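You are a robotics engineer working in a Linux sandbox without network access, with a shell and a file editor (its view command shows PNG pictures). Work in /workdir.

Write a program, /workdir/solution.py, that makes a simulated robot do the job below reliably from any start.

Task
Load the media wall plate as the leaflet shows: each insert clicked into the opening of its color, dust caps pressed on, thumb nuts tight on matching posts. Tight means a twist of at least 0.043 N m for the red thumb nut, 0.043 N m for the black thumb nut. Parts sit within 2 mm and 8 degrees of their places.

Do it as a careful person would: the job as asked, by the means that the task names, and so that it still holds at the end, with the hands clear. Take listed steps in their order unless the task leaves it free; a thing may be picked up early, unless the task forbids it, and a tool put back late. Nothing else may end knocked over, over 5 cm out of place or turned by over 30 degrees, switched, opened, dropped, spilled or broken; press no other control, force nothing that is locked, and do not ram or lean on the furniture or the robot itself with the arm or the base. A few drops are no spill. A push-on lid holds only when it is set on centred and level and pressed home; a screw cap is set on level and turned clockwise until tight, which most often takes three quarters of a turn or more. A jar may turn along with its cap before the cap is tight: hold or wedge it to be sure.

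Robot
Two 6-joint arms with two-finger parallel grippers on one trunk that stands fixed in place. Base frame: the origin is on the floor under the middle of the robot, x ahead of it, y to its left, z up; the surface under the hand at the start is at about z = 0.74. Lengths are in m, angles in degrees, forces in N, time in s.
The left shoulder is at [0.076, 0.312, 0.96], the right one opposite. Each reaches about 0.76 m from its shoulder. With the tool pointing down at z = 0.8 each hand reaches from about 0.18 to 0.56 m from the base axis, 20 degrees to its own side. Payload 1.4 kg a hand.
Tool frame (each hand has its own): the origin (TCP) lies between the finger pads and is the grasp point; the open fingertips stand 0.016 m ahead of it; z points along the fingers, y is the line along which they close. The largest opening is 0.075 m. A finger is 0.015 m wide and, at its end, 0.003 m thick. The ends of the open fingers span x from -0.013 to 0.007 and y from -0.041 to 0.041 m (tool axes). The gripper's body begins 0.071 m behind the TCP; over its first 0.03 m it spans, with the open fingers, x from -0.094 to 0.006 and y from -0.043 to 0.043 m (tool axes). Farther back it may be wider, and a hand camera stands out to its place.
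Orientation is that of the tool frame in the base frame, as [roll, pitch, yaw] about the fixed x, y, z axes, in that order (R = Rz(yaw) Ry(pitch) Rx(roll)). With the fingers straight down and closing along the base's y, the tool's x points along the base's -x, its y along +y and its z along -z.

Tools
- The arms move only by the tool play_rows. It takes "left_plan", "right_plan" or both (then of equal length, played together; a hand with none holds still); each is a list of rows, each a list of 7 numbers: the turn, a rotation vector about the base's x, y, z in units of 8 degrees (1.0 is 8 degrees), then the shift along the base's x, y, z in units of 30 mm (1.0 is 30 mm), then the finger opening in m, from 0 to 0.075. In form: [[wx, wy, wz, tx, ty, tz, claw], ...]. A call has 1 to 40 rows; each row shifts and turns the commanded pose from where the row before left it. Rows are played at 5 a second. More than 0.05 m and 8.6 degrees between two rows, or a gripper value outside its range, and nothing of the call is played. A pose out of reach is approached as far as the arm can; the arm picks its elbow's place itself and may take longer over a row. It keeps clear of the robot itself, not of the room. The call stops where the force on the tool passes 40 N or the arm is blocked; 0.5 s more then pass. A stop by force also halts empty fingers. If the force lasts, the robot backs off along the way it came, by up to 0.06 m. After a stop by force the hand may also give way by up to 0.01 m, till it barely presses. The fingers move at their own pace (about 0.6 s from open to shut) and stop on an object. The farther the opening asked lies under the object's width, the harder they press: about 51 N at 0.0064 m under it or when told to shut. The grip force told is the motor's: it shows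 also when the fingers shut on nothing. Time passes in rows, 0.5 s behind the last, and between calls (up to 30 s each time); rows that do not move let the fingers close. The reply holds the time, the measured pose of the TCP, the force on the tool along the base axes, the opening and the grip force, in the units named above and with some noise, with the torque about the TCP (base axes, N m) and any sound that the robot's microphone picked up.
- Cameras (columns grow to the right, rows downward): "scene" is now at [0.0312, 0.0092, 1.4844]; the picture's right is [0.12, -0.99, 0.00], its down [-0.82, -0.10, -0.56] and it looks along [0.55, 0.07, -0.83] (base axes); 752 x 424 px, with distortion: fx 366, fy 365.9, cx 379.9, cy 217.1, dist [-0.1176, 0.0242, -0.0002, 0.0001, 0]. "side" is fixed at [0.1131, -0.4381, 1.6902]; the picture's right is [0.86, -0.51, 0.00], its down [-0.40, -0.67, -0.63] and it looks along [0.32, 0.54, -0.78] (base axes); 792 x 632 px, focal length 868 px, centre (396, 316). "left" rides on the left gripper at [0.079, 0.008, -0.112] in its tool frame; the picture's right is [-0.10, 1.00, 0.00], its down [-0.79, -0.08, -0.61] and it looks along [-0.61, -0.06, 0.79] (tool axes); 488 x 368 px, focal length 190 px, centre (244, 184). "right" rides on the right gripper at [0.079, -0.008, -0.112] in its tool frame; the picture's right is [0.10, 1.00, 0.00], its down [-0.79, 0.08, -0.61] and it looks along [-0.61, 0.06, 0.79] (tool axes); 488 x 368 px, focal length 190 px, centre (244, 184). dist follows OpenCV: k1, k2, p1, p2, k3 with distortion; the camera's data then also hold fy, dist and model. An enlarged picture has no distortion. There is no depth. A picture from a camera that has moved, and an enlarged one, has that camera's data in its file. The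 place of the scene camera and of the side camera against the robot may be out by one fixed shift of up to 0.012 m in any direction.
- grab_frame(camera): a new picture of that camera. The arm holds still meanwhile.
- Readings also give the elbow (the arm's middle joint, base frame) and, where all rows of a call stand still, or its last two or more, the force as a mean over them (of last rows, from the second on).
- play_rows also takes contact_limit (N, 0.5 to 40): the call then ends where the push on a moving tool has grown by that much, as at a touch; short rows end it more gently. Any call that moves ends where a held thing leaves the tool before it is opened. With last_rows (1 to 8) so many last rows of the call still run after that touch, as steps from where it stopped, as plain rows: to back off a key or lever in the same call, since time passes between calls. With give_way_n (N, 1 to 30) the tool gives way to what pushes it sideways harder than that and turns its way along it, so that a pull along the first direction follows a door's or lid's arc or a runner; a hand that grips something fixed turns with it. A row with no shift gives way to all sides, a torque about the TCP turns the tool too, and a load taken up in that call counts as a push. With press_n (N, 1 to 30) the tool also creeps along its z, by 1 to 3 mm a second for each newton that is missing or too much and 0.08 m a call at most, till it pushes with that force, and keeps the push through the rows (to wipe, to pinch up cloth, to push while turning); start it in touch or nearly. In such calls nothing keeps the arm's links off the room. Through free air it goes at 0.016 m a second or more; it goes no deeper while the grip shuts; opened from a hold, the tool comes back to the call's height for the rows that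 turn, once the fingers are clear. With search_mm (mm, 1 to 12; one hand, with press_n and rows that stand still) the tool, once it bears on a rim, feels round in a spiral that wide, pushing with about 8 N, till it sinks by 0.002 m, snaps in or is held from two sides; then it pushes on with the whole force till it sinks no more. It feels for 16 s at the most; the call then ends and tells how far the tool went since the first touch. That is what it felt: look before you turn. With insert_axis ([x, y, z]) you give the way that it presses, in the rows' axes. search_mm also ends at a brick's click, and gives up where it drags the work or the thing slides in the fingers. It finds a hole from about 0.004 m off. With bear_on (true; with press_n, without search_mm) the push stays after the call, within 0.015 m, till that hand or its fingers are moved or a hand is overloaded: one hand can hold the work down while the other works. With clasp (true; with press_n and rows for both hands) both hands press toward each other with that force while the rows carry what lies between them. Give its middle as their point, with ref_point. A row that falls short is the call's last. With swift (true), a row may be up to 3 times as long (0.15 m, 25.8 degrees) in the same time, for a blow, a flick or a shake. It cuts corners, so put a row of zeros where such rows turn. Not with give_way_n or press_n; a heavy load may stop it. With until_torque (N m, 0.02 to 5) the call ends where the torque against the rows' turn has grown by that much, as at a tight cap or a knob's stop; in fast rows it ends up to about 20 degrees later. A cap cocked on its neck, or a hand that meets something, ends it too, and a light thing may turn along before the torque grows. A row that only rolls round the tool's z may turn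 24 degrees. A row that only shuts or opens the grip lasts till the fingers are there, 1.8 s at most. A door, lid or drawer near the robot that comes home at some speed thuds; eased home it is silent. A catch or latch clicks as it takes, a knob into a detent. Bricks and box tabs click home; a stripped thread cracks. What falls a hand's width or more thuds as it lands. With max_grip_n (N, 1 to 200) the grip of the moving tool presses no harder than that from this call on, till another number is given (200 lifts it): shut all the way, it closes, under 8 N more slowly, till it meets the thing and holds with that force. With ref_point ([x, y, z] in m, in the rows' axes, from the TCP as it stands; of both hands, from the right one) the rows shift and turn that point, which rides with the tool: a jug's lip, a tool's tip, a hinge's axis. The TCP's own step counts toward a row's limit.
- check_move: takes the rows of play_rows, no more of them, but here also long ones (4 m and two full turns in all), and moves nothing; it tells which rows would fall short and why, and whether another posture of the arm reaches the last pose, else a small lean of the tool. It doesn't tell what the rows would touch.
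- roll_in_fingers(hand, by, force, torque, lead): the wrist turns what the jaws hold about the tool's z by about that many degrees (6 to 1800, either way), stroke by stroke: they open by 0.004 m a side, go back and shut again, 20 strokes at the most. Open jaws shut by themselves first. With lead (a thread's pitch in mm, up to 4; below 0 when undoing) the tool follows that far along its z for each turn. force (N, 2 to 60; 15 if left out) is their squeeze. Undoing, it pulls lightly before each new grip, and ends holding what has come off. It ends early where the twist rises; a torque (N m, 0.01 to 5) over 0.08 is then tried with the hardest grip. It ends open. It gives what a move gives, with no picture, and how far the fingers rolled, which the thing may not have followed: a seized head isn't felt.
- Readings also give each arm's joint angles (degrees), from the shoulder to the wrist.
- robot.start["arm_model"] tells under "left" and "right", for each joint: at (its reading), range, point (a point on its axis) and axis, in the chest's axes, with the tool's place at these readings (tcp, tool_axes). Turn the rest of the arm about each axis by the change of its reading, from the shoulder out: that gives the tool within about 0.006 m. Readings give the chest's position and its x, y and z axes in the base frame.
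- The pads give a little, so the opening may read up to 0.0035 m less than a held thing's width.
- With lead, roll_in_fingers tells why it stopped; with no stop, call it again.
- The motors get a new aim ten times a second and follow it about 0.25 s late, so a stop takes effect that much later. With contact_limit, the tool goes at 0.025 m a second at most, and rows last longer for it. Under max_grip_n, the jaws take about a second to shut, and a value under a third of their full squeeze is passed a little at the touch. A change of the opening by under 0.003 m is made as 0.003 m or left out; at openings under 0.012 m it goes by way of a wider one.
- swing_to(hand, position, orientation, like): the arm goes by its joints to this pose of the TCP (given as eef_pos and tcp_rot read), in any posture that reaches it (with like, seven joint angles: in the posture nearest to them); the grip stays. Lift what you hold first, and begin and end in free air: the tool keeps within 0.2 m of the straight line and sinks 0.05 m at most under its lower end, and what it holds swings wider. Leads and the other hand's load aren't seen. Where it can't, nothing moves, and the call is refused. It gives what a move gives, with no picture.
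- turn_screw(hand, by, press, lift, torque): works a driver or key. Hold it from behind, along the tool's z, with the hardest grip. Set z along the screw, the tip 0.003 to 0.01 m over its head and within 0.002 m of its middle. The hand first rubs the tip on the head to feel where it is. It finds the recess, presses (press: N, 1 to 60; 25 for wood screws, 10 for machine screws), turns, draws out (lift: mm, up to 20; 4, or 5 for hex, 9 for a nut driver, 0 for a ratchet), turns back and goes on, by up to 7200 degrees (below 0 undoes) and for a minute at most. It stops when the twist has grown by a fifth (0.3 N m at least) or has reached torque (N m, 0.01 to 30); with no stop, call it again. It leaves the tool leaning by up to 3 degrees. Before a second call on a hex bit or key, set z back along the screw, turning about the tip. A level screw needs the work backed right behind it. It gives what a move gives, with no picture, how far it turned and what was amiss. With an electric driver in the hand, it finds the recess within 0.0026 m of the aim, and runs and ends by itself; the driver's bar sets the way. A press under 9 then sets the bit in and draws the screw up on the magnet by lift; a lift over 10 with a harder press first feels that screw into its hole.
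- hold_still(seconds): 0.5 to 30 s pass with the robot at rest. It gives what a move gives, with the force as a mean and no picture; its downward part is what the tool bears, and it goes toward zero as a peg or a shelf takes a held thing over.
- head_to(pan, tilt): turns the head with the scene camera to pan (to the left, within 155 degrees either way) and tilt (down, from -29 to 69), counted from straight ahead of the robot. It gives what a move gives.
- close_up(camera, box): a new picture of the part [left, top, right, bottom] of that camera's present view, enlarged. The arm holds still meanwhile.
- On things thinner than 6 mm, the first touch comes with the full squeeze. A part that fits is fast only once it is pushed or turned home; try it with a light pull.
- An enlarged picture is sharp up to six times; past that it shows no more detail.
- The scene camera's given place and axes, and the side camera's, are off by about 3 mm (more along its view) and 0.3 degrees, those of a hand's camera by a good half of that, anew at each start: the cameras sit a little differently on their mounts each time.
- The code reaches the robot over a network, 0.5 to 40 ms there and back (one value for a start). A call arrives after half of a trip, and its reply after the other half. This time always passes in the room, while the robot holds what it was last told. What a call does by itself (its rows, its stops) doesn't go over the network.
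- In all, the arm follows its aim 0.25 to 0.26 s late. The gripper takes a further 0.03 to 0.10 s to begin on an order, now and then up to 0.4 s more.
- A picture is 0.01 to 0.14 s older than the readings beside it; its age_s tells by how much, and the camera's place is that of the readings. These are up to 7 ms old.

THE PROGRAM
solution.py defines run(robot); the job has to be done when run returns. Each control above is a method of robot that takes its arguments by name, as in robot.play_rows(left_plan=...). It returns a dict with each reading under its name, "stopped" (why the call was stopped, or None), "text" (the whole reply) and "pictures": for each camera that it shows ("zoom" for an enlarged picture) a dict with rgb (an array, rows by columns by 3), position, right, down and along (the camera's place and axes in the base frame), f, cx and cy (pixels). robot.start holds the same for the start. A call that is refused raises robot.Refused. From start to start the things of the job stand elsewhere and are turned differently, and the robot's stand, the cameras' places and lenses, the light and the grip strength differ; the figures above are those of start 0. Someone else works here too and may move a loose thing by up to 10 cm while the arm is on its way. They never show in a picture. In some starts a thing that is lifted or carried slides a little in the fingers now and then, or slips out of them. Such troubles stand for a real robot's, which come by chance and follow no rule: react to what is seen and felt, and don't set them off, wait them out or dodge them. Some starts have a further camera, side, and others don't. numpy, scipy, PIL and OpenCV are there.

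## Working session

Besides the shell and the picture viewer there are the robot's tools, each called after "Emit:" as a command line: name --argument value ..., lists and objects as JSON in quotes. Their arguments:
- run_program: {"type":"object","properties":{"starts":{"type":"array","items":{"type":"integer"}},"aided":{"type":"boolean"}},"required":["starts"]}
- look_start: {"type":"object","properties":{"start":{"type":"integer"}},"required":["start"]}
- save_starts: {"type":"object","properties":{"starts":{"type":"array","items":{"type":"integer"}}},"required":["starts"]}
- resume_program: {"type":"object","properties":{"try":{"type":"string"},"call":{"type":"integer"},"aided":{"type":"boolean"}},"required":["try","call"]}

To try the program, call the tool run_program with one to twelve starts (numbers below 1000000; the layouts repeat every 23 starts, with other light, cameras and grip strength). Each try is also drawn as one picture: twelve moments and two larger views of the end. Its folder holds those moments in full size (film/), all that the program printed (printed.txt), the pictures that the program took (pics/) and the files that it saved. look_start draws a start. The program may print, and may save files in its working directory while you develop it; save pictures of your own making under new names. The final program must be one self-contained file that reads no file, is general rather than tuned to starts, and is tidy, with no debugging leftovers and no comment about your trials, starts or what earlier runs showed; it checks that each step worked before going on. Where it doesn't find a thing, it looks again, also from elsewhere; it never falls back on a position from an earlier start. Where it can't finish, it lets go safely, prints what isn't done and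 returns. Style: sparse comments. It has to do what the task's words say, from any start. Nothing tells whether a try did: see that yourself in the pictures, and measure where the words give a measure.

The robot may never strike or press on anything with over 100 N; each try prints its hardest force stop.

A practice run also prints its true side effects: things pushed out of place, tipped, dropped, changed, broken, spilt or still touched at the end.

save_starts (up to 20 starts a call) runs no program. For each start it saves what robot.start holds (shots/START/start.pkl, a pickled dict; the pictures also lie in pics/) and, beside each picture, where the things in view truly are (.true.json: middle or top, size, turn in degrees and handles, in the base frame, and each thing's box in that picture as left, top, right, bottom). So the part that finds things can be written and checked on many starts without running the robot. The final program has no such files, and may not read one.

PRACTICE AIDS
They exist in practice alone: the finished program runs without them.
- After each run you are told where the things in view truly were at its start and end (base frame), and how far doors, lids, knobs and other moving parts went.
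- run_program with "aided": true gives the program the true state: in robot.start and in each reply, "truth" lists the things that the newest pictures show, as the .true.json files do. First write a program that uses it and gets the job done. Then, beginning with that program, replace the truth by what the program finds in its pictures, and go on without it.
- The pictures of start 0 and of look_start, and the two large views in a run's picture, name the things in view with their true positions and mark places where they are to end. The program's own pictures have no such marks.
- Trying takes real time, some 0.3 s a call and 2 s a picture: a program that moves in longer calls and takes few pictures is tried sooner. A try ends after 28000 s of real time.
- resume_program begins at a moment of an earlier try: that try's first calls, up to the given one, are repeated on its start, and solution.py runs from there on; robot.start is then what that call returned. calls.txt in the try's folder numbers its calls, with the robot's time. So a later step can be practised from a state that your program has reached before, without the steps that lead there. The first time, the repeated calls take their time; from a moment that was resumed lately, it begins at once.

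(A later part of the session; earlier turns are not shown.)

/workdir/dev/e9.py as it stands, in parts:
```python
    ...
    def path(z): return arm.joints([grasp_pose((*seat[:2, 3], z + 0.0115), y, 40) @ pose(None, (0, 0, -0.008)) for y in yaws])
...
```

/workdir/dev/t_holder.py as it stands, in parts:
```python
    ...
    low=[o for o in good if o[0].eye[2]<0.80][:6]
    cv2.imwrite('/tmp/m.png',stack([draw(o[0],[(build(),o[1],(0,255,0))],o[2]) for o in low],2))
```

Emit:
run_program --starts '[20,21,22,92,93,94,95,96,97,98,99,100]'

```text
start 20: the program ran to its end; ended at 2374 s after 1673 calls; force stops 0; side effects: none; picture: runs/035_start20/film.png
truly, at the start (base frame, m): wall plate holder middle [0.545, 0.009, 0.76], turned -92.0 degrees; grey video coupler middle [0.578, 0.289, 0.783], turned -100.0 degrees; orange data jack middle [0.569, 0.24, 0.782], turned -100.0 degrees; blue data jack middle [0.56, 0.191, 0.782], turned -100.0 degrees; black speaker post middle [0.534, -0.174, 0.76], turned -118.0 degrees; white coax coupler middle [0.635, -0.174, 0.748], turned 121.0 degrees; red speaker post middle [0.66, -0.24, 0.748], turned 65.0 degrees; dust cap middle [0.501, 0.307, 0.758], turned 39.0 degrees; dust cap middle [0.547, 0.309, 0.758], turned -168.0 degrees; red thumb nut middle [0.45, -0.18, 0.747], turned -90.0 degrees; black thumb nut middle [0.462, -0.135, 0.747], turned -86.0 degrees; post parts board middle [0.54, -0.21, 0.758], turned -90.0 degrees; jack parts board middle [0.538, 0.246, 0.758], turned -100.0 degrees
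truly, at the end (base frame, m): wall plate holder middle [0.544, 0.009, 0.76], turned -92.0 degrees; grey video coupler middle [0.523, 0.01, 0.788], turned -92.0 degrees; orange data jack middle [0.525, 0.056, 0.787], turned -92.0 degrees; blue data jack middle [0.567, 0.054, 0.786], turned -93.0 degrees; black speaker post middle [0.522, -0.036, 0.783], turned -93.0 degrees; white coax coupler middle [0.565, 0.008, 0.783], turned 89.0 degrees; red speaker post middle [0.563, -0.038, 0.783], turned 87.0 degrees; dust cap middle [0.525, 0.056, 0.8], turned 87.0 degrees; dust cap middle [0.567, 0.054, 0.8], turned 88.0 degrees; red thumb nut middle [0.563, -0.038, 0.802], turned 154.0 degrees; black thumb nut middle [0.522, -0.036, 0.802], turned -9.0 degrees
The wall plate is loaded.

start 21: the program ran to its end; ended at 2136 s after 1461 calls; force stops 1, the hardest at 40 N; side effects: none; picture: runs/035_start21/film.png
truly, at the start (base frame, m): wall plate holder middle [0.557, -0.041, 0.76], turned -88.0 degrees; grey video coupler middle [0.572, 0.25, 0.783], turned -90.0 degrees; orange data jack middle [0.572, 0.2, 0.782], turned -90.0 degrees; blue data jack middle [0.572, 0.15, 0.782], turned -90.0 degrees; black speaker post middle [0.516, -0.216, 0.76], turned 39.0 degrees; white coax coupler middle [0.431, -0.228, 0.748], turned 127.0 degrees; red speaker post middle [0.572, -0.31, 0.778], turned -90.0 degrees; dust cap middle [0.518, 0.271, 0.758], turned -61.0 degrees; dust cap middle [0.502, 0.109, 0.752], turned 0.0 degrees; red thumb nut middle [0.487, -0.165, 0.747], turned 174.0 degrees; black thumb nut middle [0.543, -0.272, 0.76], turned -132.0 degrees; post parts board middle [0.54, -0.26, 0.758], turned -90.0 degrees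; jack parts board middle [0.54, 0.2, 0.758], turned -90.0 degrees
truly, at the end (base frame, m): wall plate holder middle [0.556, -0.042, 0.76], turned -89.0 degrees; grey video coupler middle [0.535, -0.042, 0.788], turned -89.0 degrees; orange data jack middle [0.534, 0.004, 0.787], turned -90.0 degrees; blue data jack middle [0.576, 0.005, 0.786], turned -88.0 degrees; black speaker post middle [0.536, -0.088, 0.783], turned 91.0 degrees; white coax coupler middle [0.577, -0.041, 0.783], turned 90.0 degrees; red speaker post middle [0.578, -0.087, 0.783], turned -90.0 degrees; dust cap middle [0.576, 0.005, 0.8], turned -87.0 degrees; dust cap middle [0.534, 0.004, 0.8], turned 91.0 degrees; red thumb nut middle [0.578, -0.087, 0.802], turned 129.0 degrees; black thumb nut middle [0.536, -0.088, 0.802], turned -115.0 degrees
The wall plate is loaded.

start 22: the program ran to its end; ended at 2129 s after 1466 calls; force stops 0; side effects: none; picture: runs/035_start22/film.png
truly, at the start (base frame, m): wall plate holder middle [0.552, 0.126, 0.76], turned -97.0 degrees; grey video coupler middle [0.57, 0.408, 0.783], turned -85.0 degrees; orange data jack middle [0.574, 0.358, 0.782], turned -85.0 degrees; blue data jack middle [0.578, 0.308, 0.782], turned -85.0 degrees; black speaker post middle [0.529, -0.085, 0.76], turned -127.0 degrees; white coax coupler middle [0.572, -0.11, 0.779], turned -90.0 degrees; red speaker post middle [0.484, -0.111, 0.76], turned 156.0 degrees; dust cap middle [0.462, 0.338, 0.749], turned -107.0 degrees; dust cap middle [0.543, 0.315, 0.758], turned 76.0 degrees; red thumb nut middle [0.51, -0.041, 0.76], turned -168.0 degrees; black thumb nut middle [0.445, -0.056, 0.748], turned -23.0 degrees; jack parts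 board middle [0.542, 0.356, 0.758], turned -85.0 degrees
truly, at the end (base frame, m): wall plate holder middle [0.552, 0.126, 0.76], turned -97.0 degrees; grey video coupler middle [0.531, 0.129, 0.788], turned -97.0 degrees; orange data jack middle [0.537, 0.174, 0.786], turned -97.0 degrees; blue data jack middle [0.578, 0.169, 0.786], turned -97.0 degrees; black speaker post middle [0.525, 0.083, 0.783], turned -97.0 degrees; white coax coupler middle [0.573, 0.123, 0.783], turned -95.0 degrees; red speaker post middle [0.567, 0.078, 0.783], turned 84.0 degrees; dust cap middle [0.578, 0.169, 0.8], turned -96.0 degrees; dust cap middle [0.537, 0.174, 0.8], turned 83.0 degrees; red thumb nut middle [0.567, 0.078, 0.802], turned -162.0 degrees; black thumb nut middle [0.525, 0.083, 0.802], turned 121.0 degrees; jack parts board middle [0.55, 0.358, 0.758], turned -81.0 degrees
The wall plate is loaded.

start 92: the program ran to its end; ended at 3543 s after 2015 calls; force stops 0; side effects: none; picture: runs/035_start92/film.png
truly, at the start (base frame, m): wall plate holder middle [0.55, 0.063, 0.76], turned -81.0 degrees; grey video coupler middle [0.564, 0.361, 0.783], turned -88.0 degrees; orange data jack middle [0.566, 0.311, 0.782], turned -88.0 degrees; blue data jack middle [0.568, 0.261, 0.782], turned -88.0 degrees; black speaker post middle [0.642, -0.134, 0.748], turned -106.0 degrees; white coax coupler middle [0.532, -0.164, 0.76], turned 93.0 degrees; red speaker post middle [0.644, -0.179, 0.748], turned 82.0 degrees; dust cap middle [0.567, 0.219, 0.752], turned -10.0 degrees; dust cap middle [0.534, 0.362, 0.758], turned 4.0 degrees; red thumb nut middle [0.438, -0.155, 0.748], turned 10.0 degrees; black thumb nut middle [0.485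, -0.091, 0.76], turned 163.0 degrees; jack parts board middle [0.534, 0.31, 0.758], turned -88.0 degrees; post parts board middle [0.54, -0.16, 0.758], turned -90.0 degrees
truly, at the end (base frame, m): wall plate holder middle [0.55, 0.063, 0.76], turned -81.0 degrees; grey video coupler middle [0.529, 0.06, 0.788], turned -81.0 degrees; orange data jack middle [0.522, 0.105, 0.786], turned -82.0 degrees; blue data jack middle [0.563, 0.112, 0.786], turned -81.0 degrees; black speaker post middle [0.536, 0.015, 0.783], turned -80.0 degrees; white coax coupler middle [0.57, 0.067, 0.783], turned 101.0 degrees; red speaker post middle [0.578, 0.021, 0.783], turned 100.0 degrees; dust cap middle [0.563, 0.112, 0.8], turned 100.0 degrees; dust cap middle [0.522, 0.105, 0.8], turned -81.0 degrees; red thumb nut middle [0.578, 0.021, 0.802], turned -90.0 degrees; black thumb nut middle [0.546, -0.032, 0.757], turned -162.0 degrees; jack parts board middle [0.534, 0.32, 0.758], turned -87.0 degrees
truly, parts that move: router motor slides from 0 (shut) to 20 (open) mm: -0 at the start, -0 to -0 on the way, -0 at the end
Not done: black thumb nut (it was not found).

start 93: the program ran to its end; ended at 2053 s after 1378 calls; force stops 0; side effects: none; picture: runs/035_start93/film.png
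truly, at the start (base frame, m): wall plate holder middle [0.551, 0.005, 0.76], turned -94.0 degrees; grey video coupler middle [0.572, 0.3, 0.783], turned -90.0 degrees; orange data jack middle [0.572, 0.25, 0.782], turned -90.0 degrees; blue data jack middle [0.572, 0.2, 0.782], turned -90.0 degrees; black speaker post middle [0.572, -0.16, 0.778], turned -90.0 degrees; white coax coupler middle [0.469, -0.2, 0.748], turned 82.0 degrees; red speaker post middle [0.439, -0.173, 0.748], turned -95.0 degrees; dust cap middle [0.604, 0.165, 0.752], turned -148.0 degrees; dust cap middle [0.49, 0.215, 0.758], turned 37.0 degrees; red thumb nut middle [0.526, -0.2, 0.76], turned -124.0 degrees; black thumb nut middle [0.51, -0.24, 0.76], turned -90.0 degrees; jack parts board middle [0.54, 0.25, 0.758], turned -90.0 degrees; post parts board middle [0.54, -0.21, 0.758], turned -90.0 degrees
truly, at the end (base frame, m): wall plate holder middle [0.55, 0.005, 0.76], turned -94.0 degrees; grey video coupler middle [0.529, 0.007, 0.788], turned -95.0 degrees; orange data jack middle [0.533, 0.053, 0.786], turned -94.0 degrees; blue data jack middle [0.575, 0.05, 0.786], turned -94.0 degrees; black speaker post middle [0.526, -0.039, 0.783], turned -94.0 degrees; white coax coupler middle [0.571, 0.004, 0.783], turned 85.0 degrees; red speaker post middle [0.568, -0.042, 0.783], turned -94.0 degrees; dust cap middle [0.533, 0.053, 0.8], turned -94.0 degrees; dust cap middle [0.575, 0.05, 0.8], turned 84.0 degrees; red thumb nut middle [0.568, -0.042, 0.802], turned -97.0 degrees; black thumb nut middle [0.526, -0.039, 0.802], turned -63.0 degrees
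The wall plate is loaded.

start 94: the program ran to its end; ended at 2141 s after 1403 calls; force stops 0; side effects: none; picture: runs/035_start94/film.png
truly, at the start (base frame, m): wall plate holder middle [0.549, 0.037, 0.76], turned -96.0 degrees; grey video coupler middle [0.572, 0.3, 0.783], turned -90.0 degrees; orange data jack middle [0.572, 0.25, 0.782], turned -90.0 degrees; blue data jack middle [0.572, 0.2, 0.782], turned -90.0 degrees; black speaker post middle [0.481, -0.182, 0.76], turned 177.0 degrees; white coax coupler middle [0.617, -0.237, 0.75], turned 4.0 degrees; red speaker post middle [0.491, -0.116, 0.748], turned -155.0 degrees; dust cap middle [0.581, 0.345, 0.749], turned 176.0 degrees; dust cap middle [0.487, 0.275, 0.758], turned -32.0 degrees; red thumb nut middle [0.567, -0.341, 0.747], turned 159.0 degrees; black thumb nut middle [0.519, -0.198, 0.76], turned -110.0 degrees; jack parts board middle [0.54, 0.25, 0.758], turned -90.0 degrees; post parts board middle [0.54, -0.21, 0.758], turned -90.0 degrees
truly, at the end (base frame, m): wall plate holder middle [0.549, 0.037, 0.76], turned -97.0 degrees; grey video coupler middle [0.528, 0.039, 0.788], turned -96.0 degrees; orange data jack middle [0.534, 0.085, 0.786], turned -95.0 degrees; blue data jack middle [0.575, 0.08, 0.786], turned -97.0 degrees; black speaker post middle [0.523, -0.007, 0.783], turned 84.0 degrees; white coax coupler middle [0.57, 0.034, 0.783], turned 85.0 degrees; red speaker post middle [0.565, -0.011, 0.783], turned -97.0 degrees; dust cap middle [0.534, 0.085, 0.8], turned -94.0 degrees; dust cap middle [0.575, 0.08, 0.8], turned -97.0 degrees; red thumb nut middle [0.565, -0.011, 0.802], turned 91.0 degrees; black thumb nut middle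 [0.523, -0.007, 0.802], turned -71.0 degrees
The wall plate is loaded.

start 95: the program ran to its end; ended at 2076 s after 1338 calls; force stops 0; side effects: none; picture: runs/035_start95/film.png
truly, at the start (base frame, m): wall plate holder middle [0.552, 0.008, 0.76], turned -90.0 degrees; grey video coupler middle [0.572, 0.324, 0.783], turned -83.0 degrees; orange data jack middle [0.578, 0.274, 0.782], turned -83.0 degrees; blue data jack middle [0.585, 0.224, 0.782], turned -83.0 degrees; black speaker post middle [0.541, -0.171, 0.76], turned -73.0 degrees; white coax coupler middle [0.499, -0.111, 0.75], turned 90.0 degrees; red speaker post middle [0.636, -0.143, 0.75], turned 10.0 degrees; dust cap middle [0.469, 0.349, 0.749], turned 75.0 degrees; dust cap middle [0.509, 0.166, 0.749], turned 6.0 degrees; red thumb nut middle [0.523, -0.217, 0.76], turned -134.0 degrees; black thumb nut middle [0.442, -0.214, 0.748], turned 95.0 degrees; jack parts board middle [0.546, 0.27, 0.758], turned -83.0 degrees; post parts board middle [0.54, -0.21, 0.758], turned -90.0 degrees
truly, at the end (base frame, m): wall plate holder middle [0.551, 0.008, 0.76], turned -90.0 degrees; grey video coupler middle [0.53, 0.008, 0.788], turned -88.0 degrees; orange data jack middle [0.53, 0.054, 0.786], turned -91.0 degrees; blue data jack middle [0.572, 0.054, 0.786], turned -90.0 degrees; black speaker post middle [0.53, -0.038, 0.783], turned -90.0 degrees; white coax coupler middle [0.572, 0.008, 0.783], turned 90.0 degrees; red speaker post middle [0.572, -0.038, 0.783], turned -90.0 degrees; dust cap middle [0.53, 0.054, 0.8], turned 90.0 degrees; dust cap middle [0.572, 0.054, 0.8], turned 91.0 degrees; red thumb nut middle [0.572, -0.038, 0.802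], turned -125.0 degrees; black thumb nut middle [0.53, -0.038, 0.802], turned -68.0 degrees
The wall plate is loaded.

start 96: the program ran to its end; ended at 2420 s after 1671 calls; force stops 0; side effects: none; picture: runs/035_start96/film.png
truly, at the start (base frame, m): wall plate holder middle [0.564, -0.073, 0.76], turned -93.0 degrees; grey video coupler middle [0.578, 0.195, 0.783], turned -88.0 degrees; orange data jack middle [0.58, 0.145, 0.782], turned -88.0 degrees; blue data jack middle [0.582, 0.095, 0.782], turned -88.0 degrees; black speaker post middle [0.531, -0.269, 0.76], turned 40.0 degrees; white coax coupler middle [0.631, -0.234, 0.75], turned 30.0 degrees; red speaker post middle [0.453, -0.26, 0.748], turned -77.0 degrees; dust cap middle [0.499, 0.075, 0.758], turned -154.0 degrees; dust cap middle [0.517, 0.208, 0.758], turned -139.0 degrees; red thumb nut middle [0.554, -0.222, 0.748], turned -99.0 degrees; black thumb nut middle [0.51, -0.34, 0.76], turned -90.0 degrees; post parts board middle [0.54, -0.31, 0.758], turned -90.0 degrees; jack parts board middle [0.548, 0.143, 0.758], turned -88.0 degrees
truly, at the end (base frame, m): wall plate holder middle [0.564, -0.073, 0.76], turned -93.0 degrees; grey video coupler middle [0.543, -0.072, 0.788], turned -93.0 degrees; orange data jack middle [0.546, -0.026, 0.786], turned -93.0 degrees; blue data jack middle [0.588, -0.028, 0.786], turned -95.0 degrees; black speaker post middle [0.541, -0.118, 0.783], turned 86.0 degrees; white coax coupler middle [0.585, -0.074, 0.783], turned -95.0 degrees; red speaker post middle [0.583, -0.12, 0.783], turned -94.0 degrees; dust cap middle [0.546, -0.026, 0.8], turned -93.0 degrees; dust cap middle [0.588, -0.028, 0.8],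 turned -95.0 degrees; red thumb nut middle [0.583, -0.12, 0.802], turned 179.0 degrees; black thumb nut middle [0.541, -0.118, 0.802], turned -57.0 degrees; post parts board middle [0.54, -0.31, 0.758], turned -90.0 degrees
The wall plate is loaded.

start 97: the program ran to its end; ended at 2012 s after 1330 calls; force stops 0; side effects: none; picture: runs/035_start97/film.png
truly, at the start (base frame, m): wall plate holder middle [0.544, -0.019, 0.76], turned -85.0 degrees; grey video coupler middle [0.58, 0.247, 0.783], turned -102.0 degrees; orange data jack middle [0.569, 0.198, 0.782], turned -102.0 degrees; blue data jack middle [0.559, 0.149, 0.782], turned -102.0 degrees; black speaker post middle [0.526, -0.222, 0.76], turned -75.0 degrees; white coax coupler middle [0.505, -0.164, 0.751], turned 85.0 degrees; red speaker post middle [0.615, -0.275, 0.748], turned 92.0 degrees; dust cap middle [0.604, 0.141, 0.746], turned -144.0 degrees; dust cap middle [0.502, 0.182, 0.758], turned -102.0 degrees; red thumb nut middle [0.482, -0.214, 0.76], turned 8.0 degrees; black thumb nut middle [0.51, -0.29, 0.76], turned -90.0 degrees; jack parts board middle [0.538, 0.205, 0.758], turned -102.0 degrees; post parts board middle [0.54, -0.26, 0.758], turned -90.0 degrees
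truly, at the end (base frame, m): wall plate holder middle [0.544, -0.019, 0.76], turned -85.0 degrees; grey video coupler middle [0.523, -0.021, 0.788], turned -85.0 degrees; orange data jack middle [0.519, 0.025, 0.786], turned -85.0 degrees; blue data jack middle [0.561, 0.028, 0.786], turned -86.0 degrees; black speaker post middle [0.527, -0.067, 0.783], turned -84.0 degrees; white coax coupler middle [0.565, -0.018, 0.783], turned -86.0 degrees; red speaker post middle [0.569, -0.063, 0.783], turned -86.0 degrees; dust cap middle [0.519, 0.025, 0.8], turned -85.0 degrees; dust cap middle [0.561, 0.028, 0.8], turned -85.0 degrees; red thumb nut middle [0.569, -0.063, 0.802], turned 19.0 degrees; black thumb nut middle [0.527, -0.067, 0.802], turned -66.0 degrees
The wall plate is loaded.

start 98: the program ran to its end; ended at 2048 s after 1355 calls; force stops 0; side effects: none; picture: runs/035_start98/film.png
truly, at the start (base frame, m): wall plate holder middle [0.545, 0.041, 0.76], turned -90.0 degrees; grey video coupler middle [0.574, 0.317, 0.783], turned -92.0 degrees; orange data jack middle [0.572, 0.267, 0.782], turned -92.0 degrees; blue data jack middle [0.57, 0.217, 0.782], turned -92.0 degrees; black speaker post middle [0.508, -0.214, 0.76], turned 52.0 degrees; white coax coupler middle [0.488, -0.146, 0.76], turned 154.0 degrees; red speaker post middle [0.619, -0.085, 0.748], turned 123.0 degrees; dust cap middle [0.51, 0.328, 0.758], turned -6.0 degrees; dust cap middle [0.531, 0.2, 0.758], turned 66.0 degrees; red thumb nut middle [0.549, -0.122, 0.748], turned 124.0 degrees; black thumb nut middle [0.472, -0.192, 0.748], turned 77.0 degrees; jack parts board middle [0.54, 0.268, 0.758], turned -92.0 degrees; post parts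 board middle [0.54, -0.21, 0.758], turned -90.0 degrees
truly, at the end (base frame, m): wall plate holder middle [0.545, 0.041, 0.76], turned -90.0 degrees; grey video coupler middle [0.524, 0.041, 0.788], turned -90.0 degrees; orange data jack middle [0.524, 0.087, 0.786], turned -88.0 degrees; blue data jack middle [0.566, 0.087, 0.786], turned -90.0 degrees; black speaker post middle [0.524, -0.005, 0.783], turned -89.0 degrees; white coax coupler middle [0.566, 0.041, 0.783], turned 90.0 degrees; red speaker post middle [0.566, -0.005, 0.783], turned 89.0 degrees; dust cap middle [0.566, 0.087, 0.8], turned -90.0 degrees; dust cap middle [0.524, 0.087, 0.8], turned 92.0 degrees; red thumb nut middle [0.566, -0.005, 0.802], turned 84.0 degrees; black thumb nut middle [0.524, -0.005, 0.802], turned 85.0 degrees
The wall plate is loaded.

start 99: the program ran to its end; ended at 2073 s after 1340 calls; force stops 0; side effects: none; picture: runs/035_start99/film.png
truly, at the start (base frame, m): wall plate holder middle [0.55, 0.126, 0.76], turned -98.0 degrees; grey video coupler middle [0.572, 0.4, 0.783], turned -90.0 degrees; orange data jack middle [0.572, 0.35, 0.782], turned -90.0 degrees; blue data jack middle [0.572, 0.3, 0.782], turned -90.0 degrees; black speaker post middle [0.612, -0.103, 0.748], turned -114.0 degrees; white coax coupler middle [0.476, -0.001, 0.75], turned 115.0 degrees; red speaker post middle [0.572, -0.16, 0.778], turned -90.0 degrees; dust cap middle [0.459, 0.283, 0.749], turned -32.0 degrees; dust cap middle [0.498, 0.421, 0.758], turned 168.0 degrees; red thumb nut middle [0.51, -0.08, 0.76], turned -90.0 degrees; black thumb nut middle [0.51, -0.14, 0.76], turned -90.0 degrees; jack parts board middle [0.54,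 0.35, 0.758], turned -90.0 degrees
truly, at the end (base frame, m): wall plate holder middle [0.549, 0.126, 0.76], turned -98.0 degrees; grey video coupler middle [0.529, 0.129, 0.788], turned -98.0 degrees; orange data jack middle [0.535, 0.174, 0.786], turned -98.0 degrees; blue data jack middle [0.577, 0.169, 0.786], turned -99.0 degrees; black speaker post middle [0.522, 0.083, 0.783], turned -97.0 degrees; white coax coupler middle [0.57, 0.123, 0.783], turned -96.0 degrees; red speaker post middle [0.564, 0.077, 0.783], turned -98.0 degrees; dust cap middle [0.577, 0.169, 0.8], turned 81.0 degrees; dust cap middle [0.535, 0.174, 0.8], turned 83.0 degrees; red thumb nut middle [0.564, 0.077, 0.802], turned -87.0 degrees; black thumb nut middle [0.522, 0.083, 0.802], turned -119.0 degrees; jack parts board middle [0.54, 0.35, 0.758], turned -90.0 degrees
The wall plate is loaded.

start 100: the program ran to its end; ended at 2031 s after 1313 calls; force stops 0; side effects: none; picture: runs/035_start100/film.png
truly, at the start (base frame, m): wall plate holder middle [0.561, 0.074, 0.76], turned -78.0 degrees; grey video coupler middle [0.572, 0.354, 0.783], turned -100.0 degrees; orange data jack middle [0.563, 0.304, 0.782], turned -100.0 degrees; blue data jack middle [0.555, 0.255, 0.782], turned -100.0 degrees; black speaker post middle [0.572, -0.11, 0.778], turned -90.0 degrees; white coax coupler middle [0.534, -0.163, 0.76], turned 61.0 degrees; red speaker post middle [0.524, -0.118, 0.76], turned -58.0 degrees; dust cap middle [0.488, 0.364, 0.758], turned -13.0 degrees; dust cap middle [0.499, 0.241, 0.758], turned 3.0 degrees; red thumb nut middle [0.446, -0.122, 0.748], turned 29.0 degrees; black thumb nut middle [0.51, -0.19, 0.76],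 turned -90.0 degrees; jack parts board middle [0.532, 0.31, 0.758], turned -100.0 degrees; post parts board middle [0.54, -0.16, 0.758], turned -90.0 degrees
truly, at the end (base frame, m): wall plate holder middle [0.561, 0.075, 0.76], turned -78.0 degrees; grey video coupler middle [0.54, 0.07, 0.788], turned -79.0 degrees; orange data jack middle [0.531, 0.115, 0.786], turned -78.0 degrees; blue data jack middle [0.572, 0.124, 0.786], turned -79.0 degrees; black speaker post middle [0.55, 0.025, 0.783], turned -76.0 degrees; white coax coupler middle [0.581, 0.079, 0.783], turned 102.0 degrees; red speaker post middle [0.591, 0.034, 0.783], turned -78.0 degrees; dust cap middle [0.531, 0.115, 0.8], turned -78.0 degrees; dust cap middle [0.572, 0.124, 0.8], turned 102.0 degrees; red thumb nut middle [0.591, 0.034, 0.802], turned -131.0 degrees; black thumb nut middle [0.55, 0.025, 0.802], turned -65.0 degrees; jack parts board middle [0.531, 0.309, 0.758], turned -100.0 degrees
The wall plate is loaded.
```

```bash
cd /workdir; cmp solution.py final_run035.py && echo same; ls runs/035_start92 runs/035_start92/film; ls runs/035_start92/pics | wc -l; ls runs/035_start92/pics | tail -4; head -5 runs/035_start92/calls.txt | cut -c1-300; grep -vc "play_rows\|hold_still\|close_up" runs/035_start92/calls.txt; grep -i "stop\|left the\|thud" runs/035_start*/calls.txt | cut -c1-200 | head -20
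```

```text
same
runs/035_start92:
calls.txt
film
film.png
pics
printed.txt
solution.py

runs/035_start92/film:
00_0s.png
01_77s.png
02_163s.png
03_328s.png
04_624s.png
05_854s.png
06_1292s.png
07_1774s.png
08_2308s.png
09_2695s.png
10_3149s.png
11_3543s.png
928
984_zoom.json
984_zoom.png
987_zoom.json
987_zoom.png
1 1.6 s hold_still
2 1.6 s grab_frame
3 2.6 s hold_still
4 2.6 s grab_frame
5 3.5 s swing_to
95
```

View /workdir/runs/035_start92/film.png

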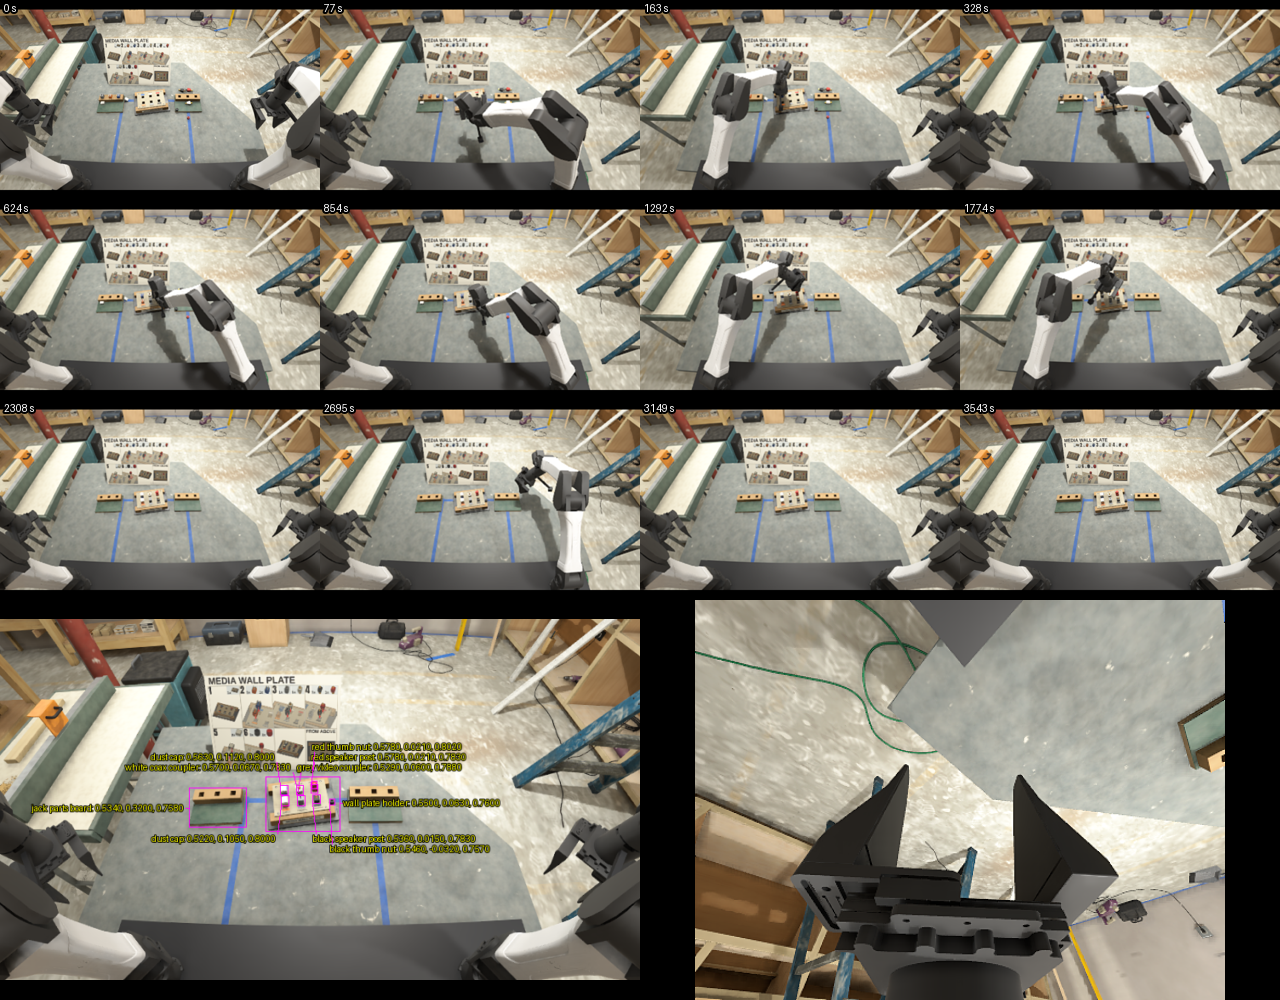

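```bash
cd /workdir && awk '$2>1560 && $2<2330 && $4!="play_rows" && $4!="hold_still" {printf "%s:%d%s ", $1, $2, ($4=="close_up"?"":"("$4")")}' runs/035_start92/calls.txt; echo; ls runs/035_start92/pics | sed 's/_.*//' | sort -n | uniq | tail -5; cat runs/035_start92/pics/984_zoom.json | head -c 600
```

```text
1191:1596 1193:1598 1219:1650 1221:1652 1244:1696 1246:1699 1250:1710(swing_to) 1254:1718 1256:1720 1260:1724 1263:1726 1266:1729 1272:1735 1278:1745(swing_to) 1281:1754(swing_to) 1283:1755 1284:1756 1285:1756 1286:1756 1287:1756 1288:1756 1289:1756 1290:1756 1293:1766 1297:1775 1299:1786(swing_to) 1303:1795 1305:1805(swing_to) 1310:1814 1312:1825(swing_to) 1316:1833 1318:1842(swing_to) 1323:1851 1326:1857 1328:1867(swing_to) 1333:1875 1335:1884(swing_to) 1340:1892 1343:1904 1348:1917(swing_to) 1350:1918 1351:1919 1352:1919 1353:1919 1354:1919 1355:1919 1356:1919 1357:1919 1360:1930 1363:1938 1365:1950(swing_to) 1369:1958 1371:1968(swing_to) 1376:1977 1378:1989(swing_to) 1383:1998 1385:2008(swing_to) 1389:2016 1392:2024 1394:2034(swing_to) 1398:2041 1400:2049(swing_to) 1404:2056 1407:2066 1412:2079(swing_to) 1414:2079 1415:2081 1416:2081 1417:2081 1418:2081 1419:2081 1420:2081 1421:2081 1425:2093 1431:2104 1433:2115(swing_to) 1437:2123 1439:2134(swing_to) 1443:2143 1445:2155(swing_to) 1449:2162 1451:2172(swing_to) 1456:2181 1459:2189 1461:2200(swing_to) 1465:2206 1467:2215(swing_to) 1471:2222 1475:2233 1480:2243 1482:2245 1487:2258(swing_to) 1489:2259 1490:2260 1491:2260 1492:2260 1493:2260 1494:2260 1495:2260 1496:2261 1499:2271 1502:2279 1504:2290(swing_to) 1508:2298 1510:2309(swing_to) 1515:2318 1517:2329(swing_to) 
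2070
2073
2081
2087
2090
{"position": [0.5178, 0.2383, 0.868], "right": [0.9977, 0.0277, 0.0614], "down": [-0.0502, -0.3041, 0.9513], "along": [0.0451, -0.9523, -0.302], "f": 395.5, "cx": 247.1, "cy": 278.5, "age_s": 0.023}
```

```bash
cd /workdir && cat > dev/raws.py <<'EOF'
import sys, glob, cv2, numpy as np, os
# raws.py run cols scale first last [step]  -> /tmp/m.png (the program's own pictures by file number)
run, cols, scale, a, b = sys.argv[1], int(sys.argv[2]), float(sys.argv[3]), int(sys.argv[4]), int(sys.argv[5])
fs = sorted((int(os.path.basename(f).split('_')[0]), f) for f in glob.glob(f'/workdir/runs/{run}/pics/*.png'))
ims = []
for n, f in [x for x in fs if a <= x[0] <= b][::int(sys.argv[6]) if len(sys.argv) > 6 else 1]:
    im = cv2.resize(cv2.imread(f), (488, 368)); cv2.putText(im, str(n), (4, 30), 0, 1.1, (0, 255, 255), 2); ims.append(im)
print(len(ims))
while len(ims) % cols: ims.append(np.zeros_like(ims[0]))
cv2.imwrite('/tmp/m.png', cv2.resize(np.vstack([np.hstack(ims[i:i + cols]) for i in range(0, len(ims), cols)]), None, fx=scale, fy=scale, interpolation=cv2.INTER_AREA))
EOF
ls runs/035_start92/pics | sed 's/_.*//' | sort -n | uniq | awk '$1>1040 && $1<1400' | tr '\n' ' '; awk '$2>1290 && $2<1600 && $4!="play_rows" && $4!="hold_still" {printf "%s:%d%s ", $1, $2, ($4=="close_up"?"":"("$4")")}' runs/035_start92/calls.txt; python3 dev/raws.py 035_start92 5 0.52 1120 1345
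```

```text
1044 1048 1054 1059 1068 1070 1078 1080 1091 1100 1102 1110 1112 1118 1121 1128 1132 1134 1152 1154 1173 1175 1194 1196 1214 1216 1235 1237 1256 1258 1284 1286 1310 1312 1320 1322 1326 1329 1332 1338 1349 1350 1351 1352 1353 1354 1355 1356 1359 1364 1370 1377 1383 1390 1393 1067:1294 1071:1302 1073:1304 1091:1351 1093:1353 1111:1400 1113:1402 1131:1449 1133:1451 1151:1498 1153:1500 1171:1547 1173:1549 1191:1596 1193:1598 26
```

View /tmp/m.png

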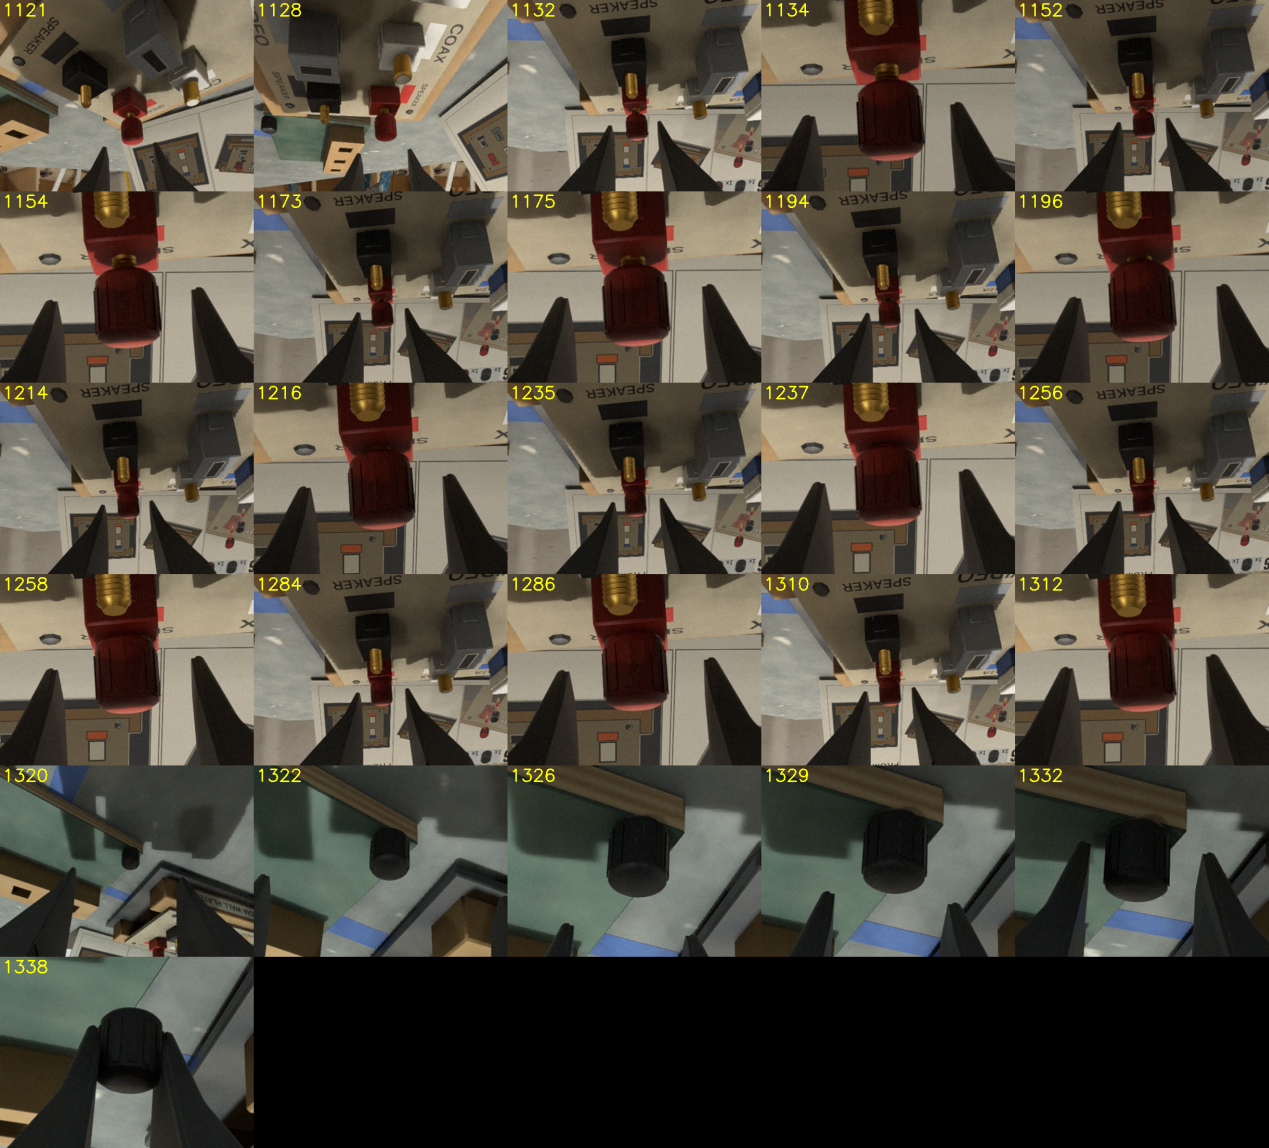

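```bash
cd /workdir && sed -n 1266,1283p runs/035_start92/calls.txt; python3 dev/raws.py 035_start92 4 0.65 1349 1420
```

```text
1266 1729.5 s close_up
1267 1730.7 s play_rows
1268 1731.7 s play_rows
1269 1733.2 s play_rows
1270 1734.9 s play_rows
1271 1735.9 s hold_still
1272 1735.9 s close_up
1273 1739.5 s play_rows
1274 1740.5 s hold_still
1275 1741.4 s play_rows
1276 1743.3 s play_rows
1277 1744.3 s hold_still
1278 1745.1 s swing_to
1279 1746.4 s play_rows
1280 1753.5 s play_rows
1281 1754.3 s swing_to
1282 1755.2 s play_rows
1283 1755.2 s close_up
21
```

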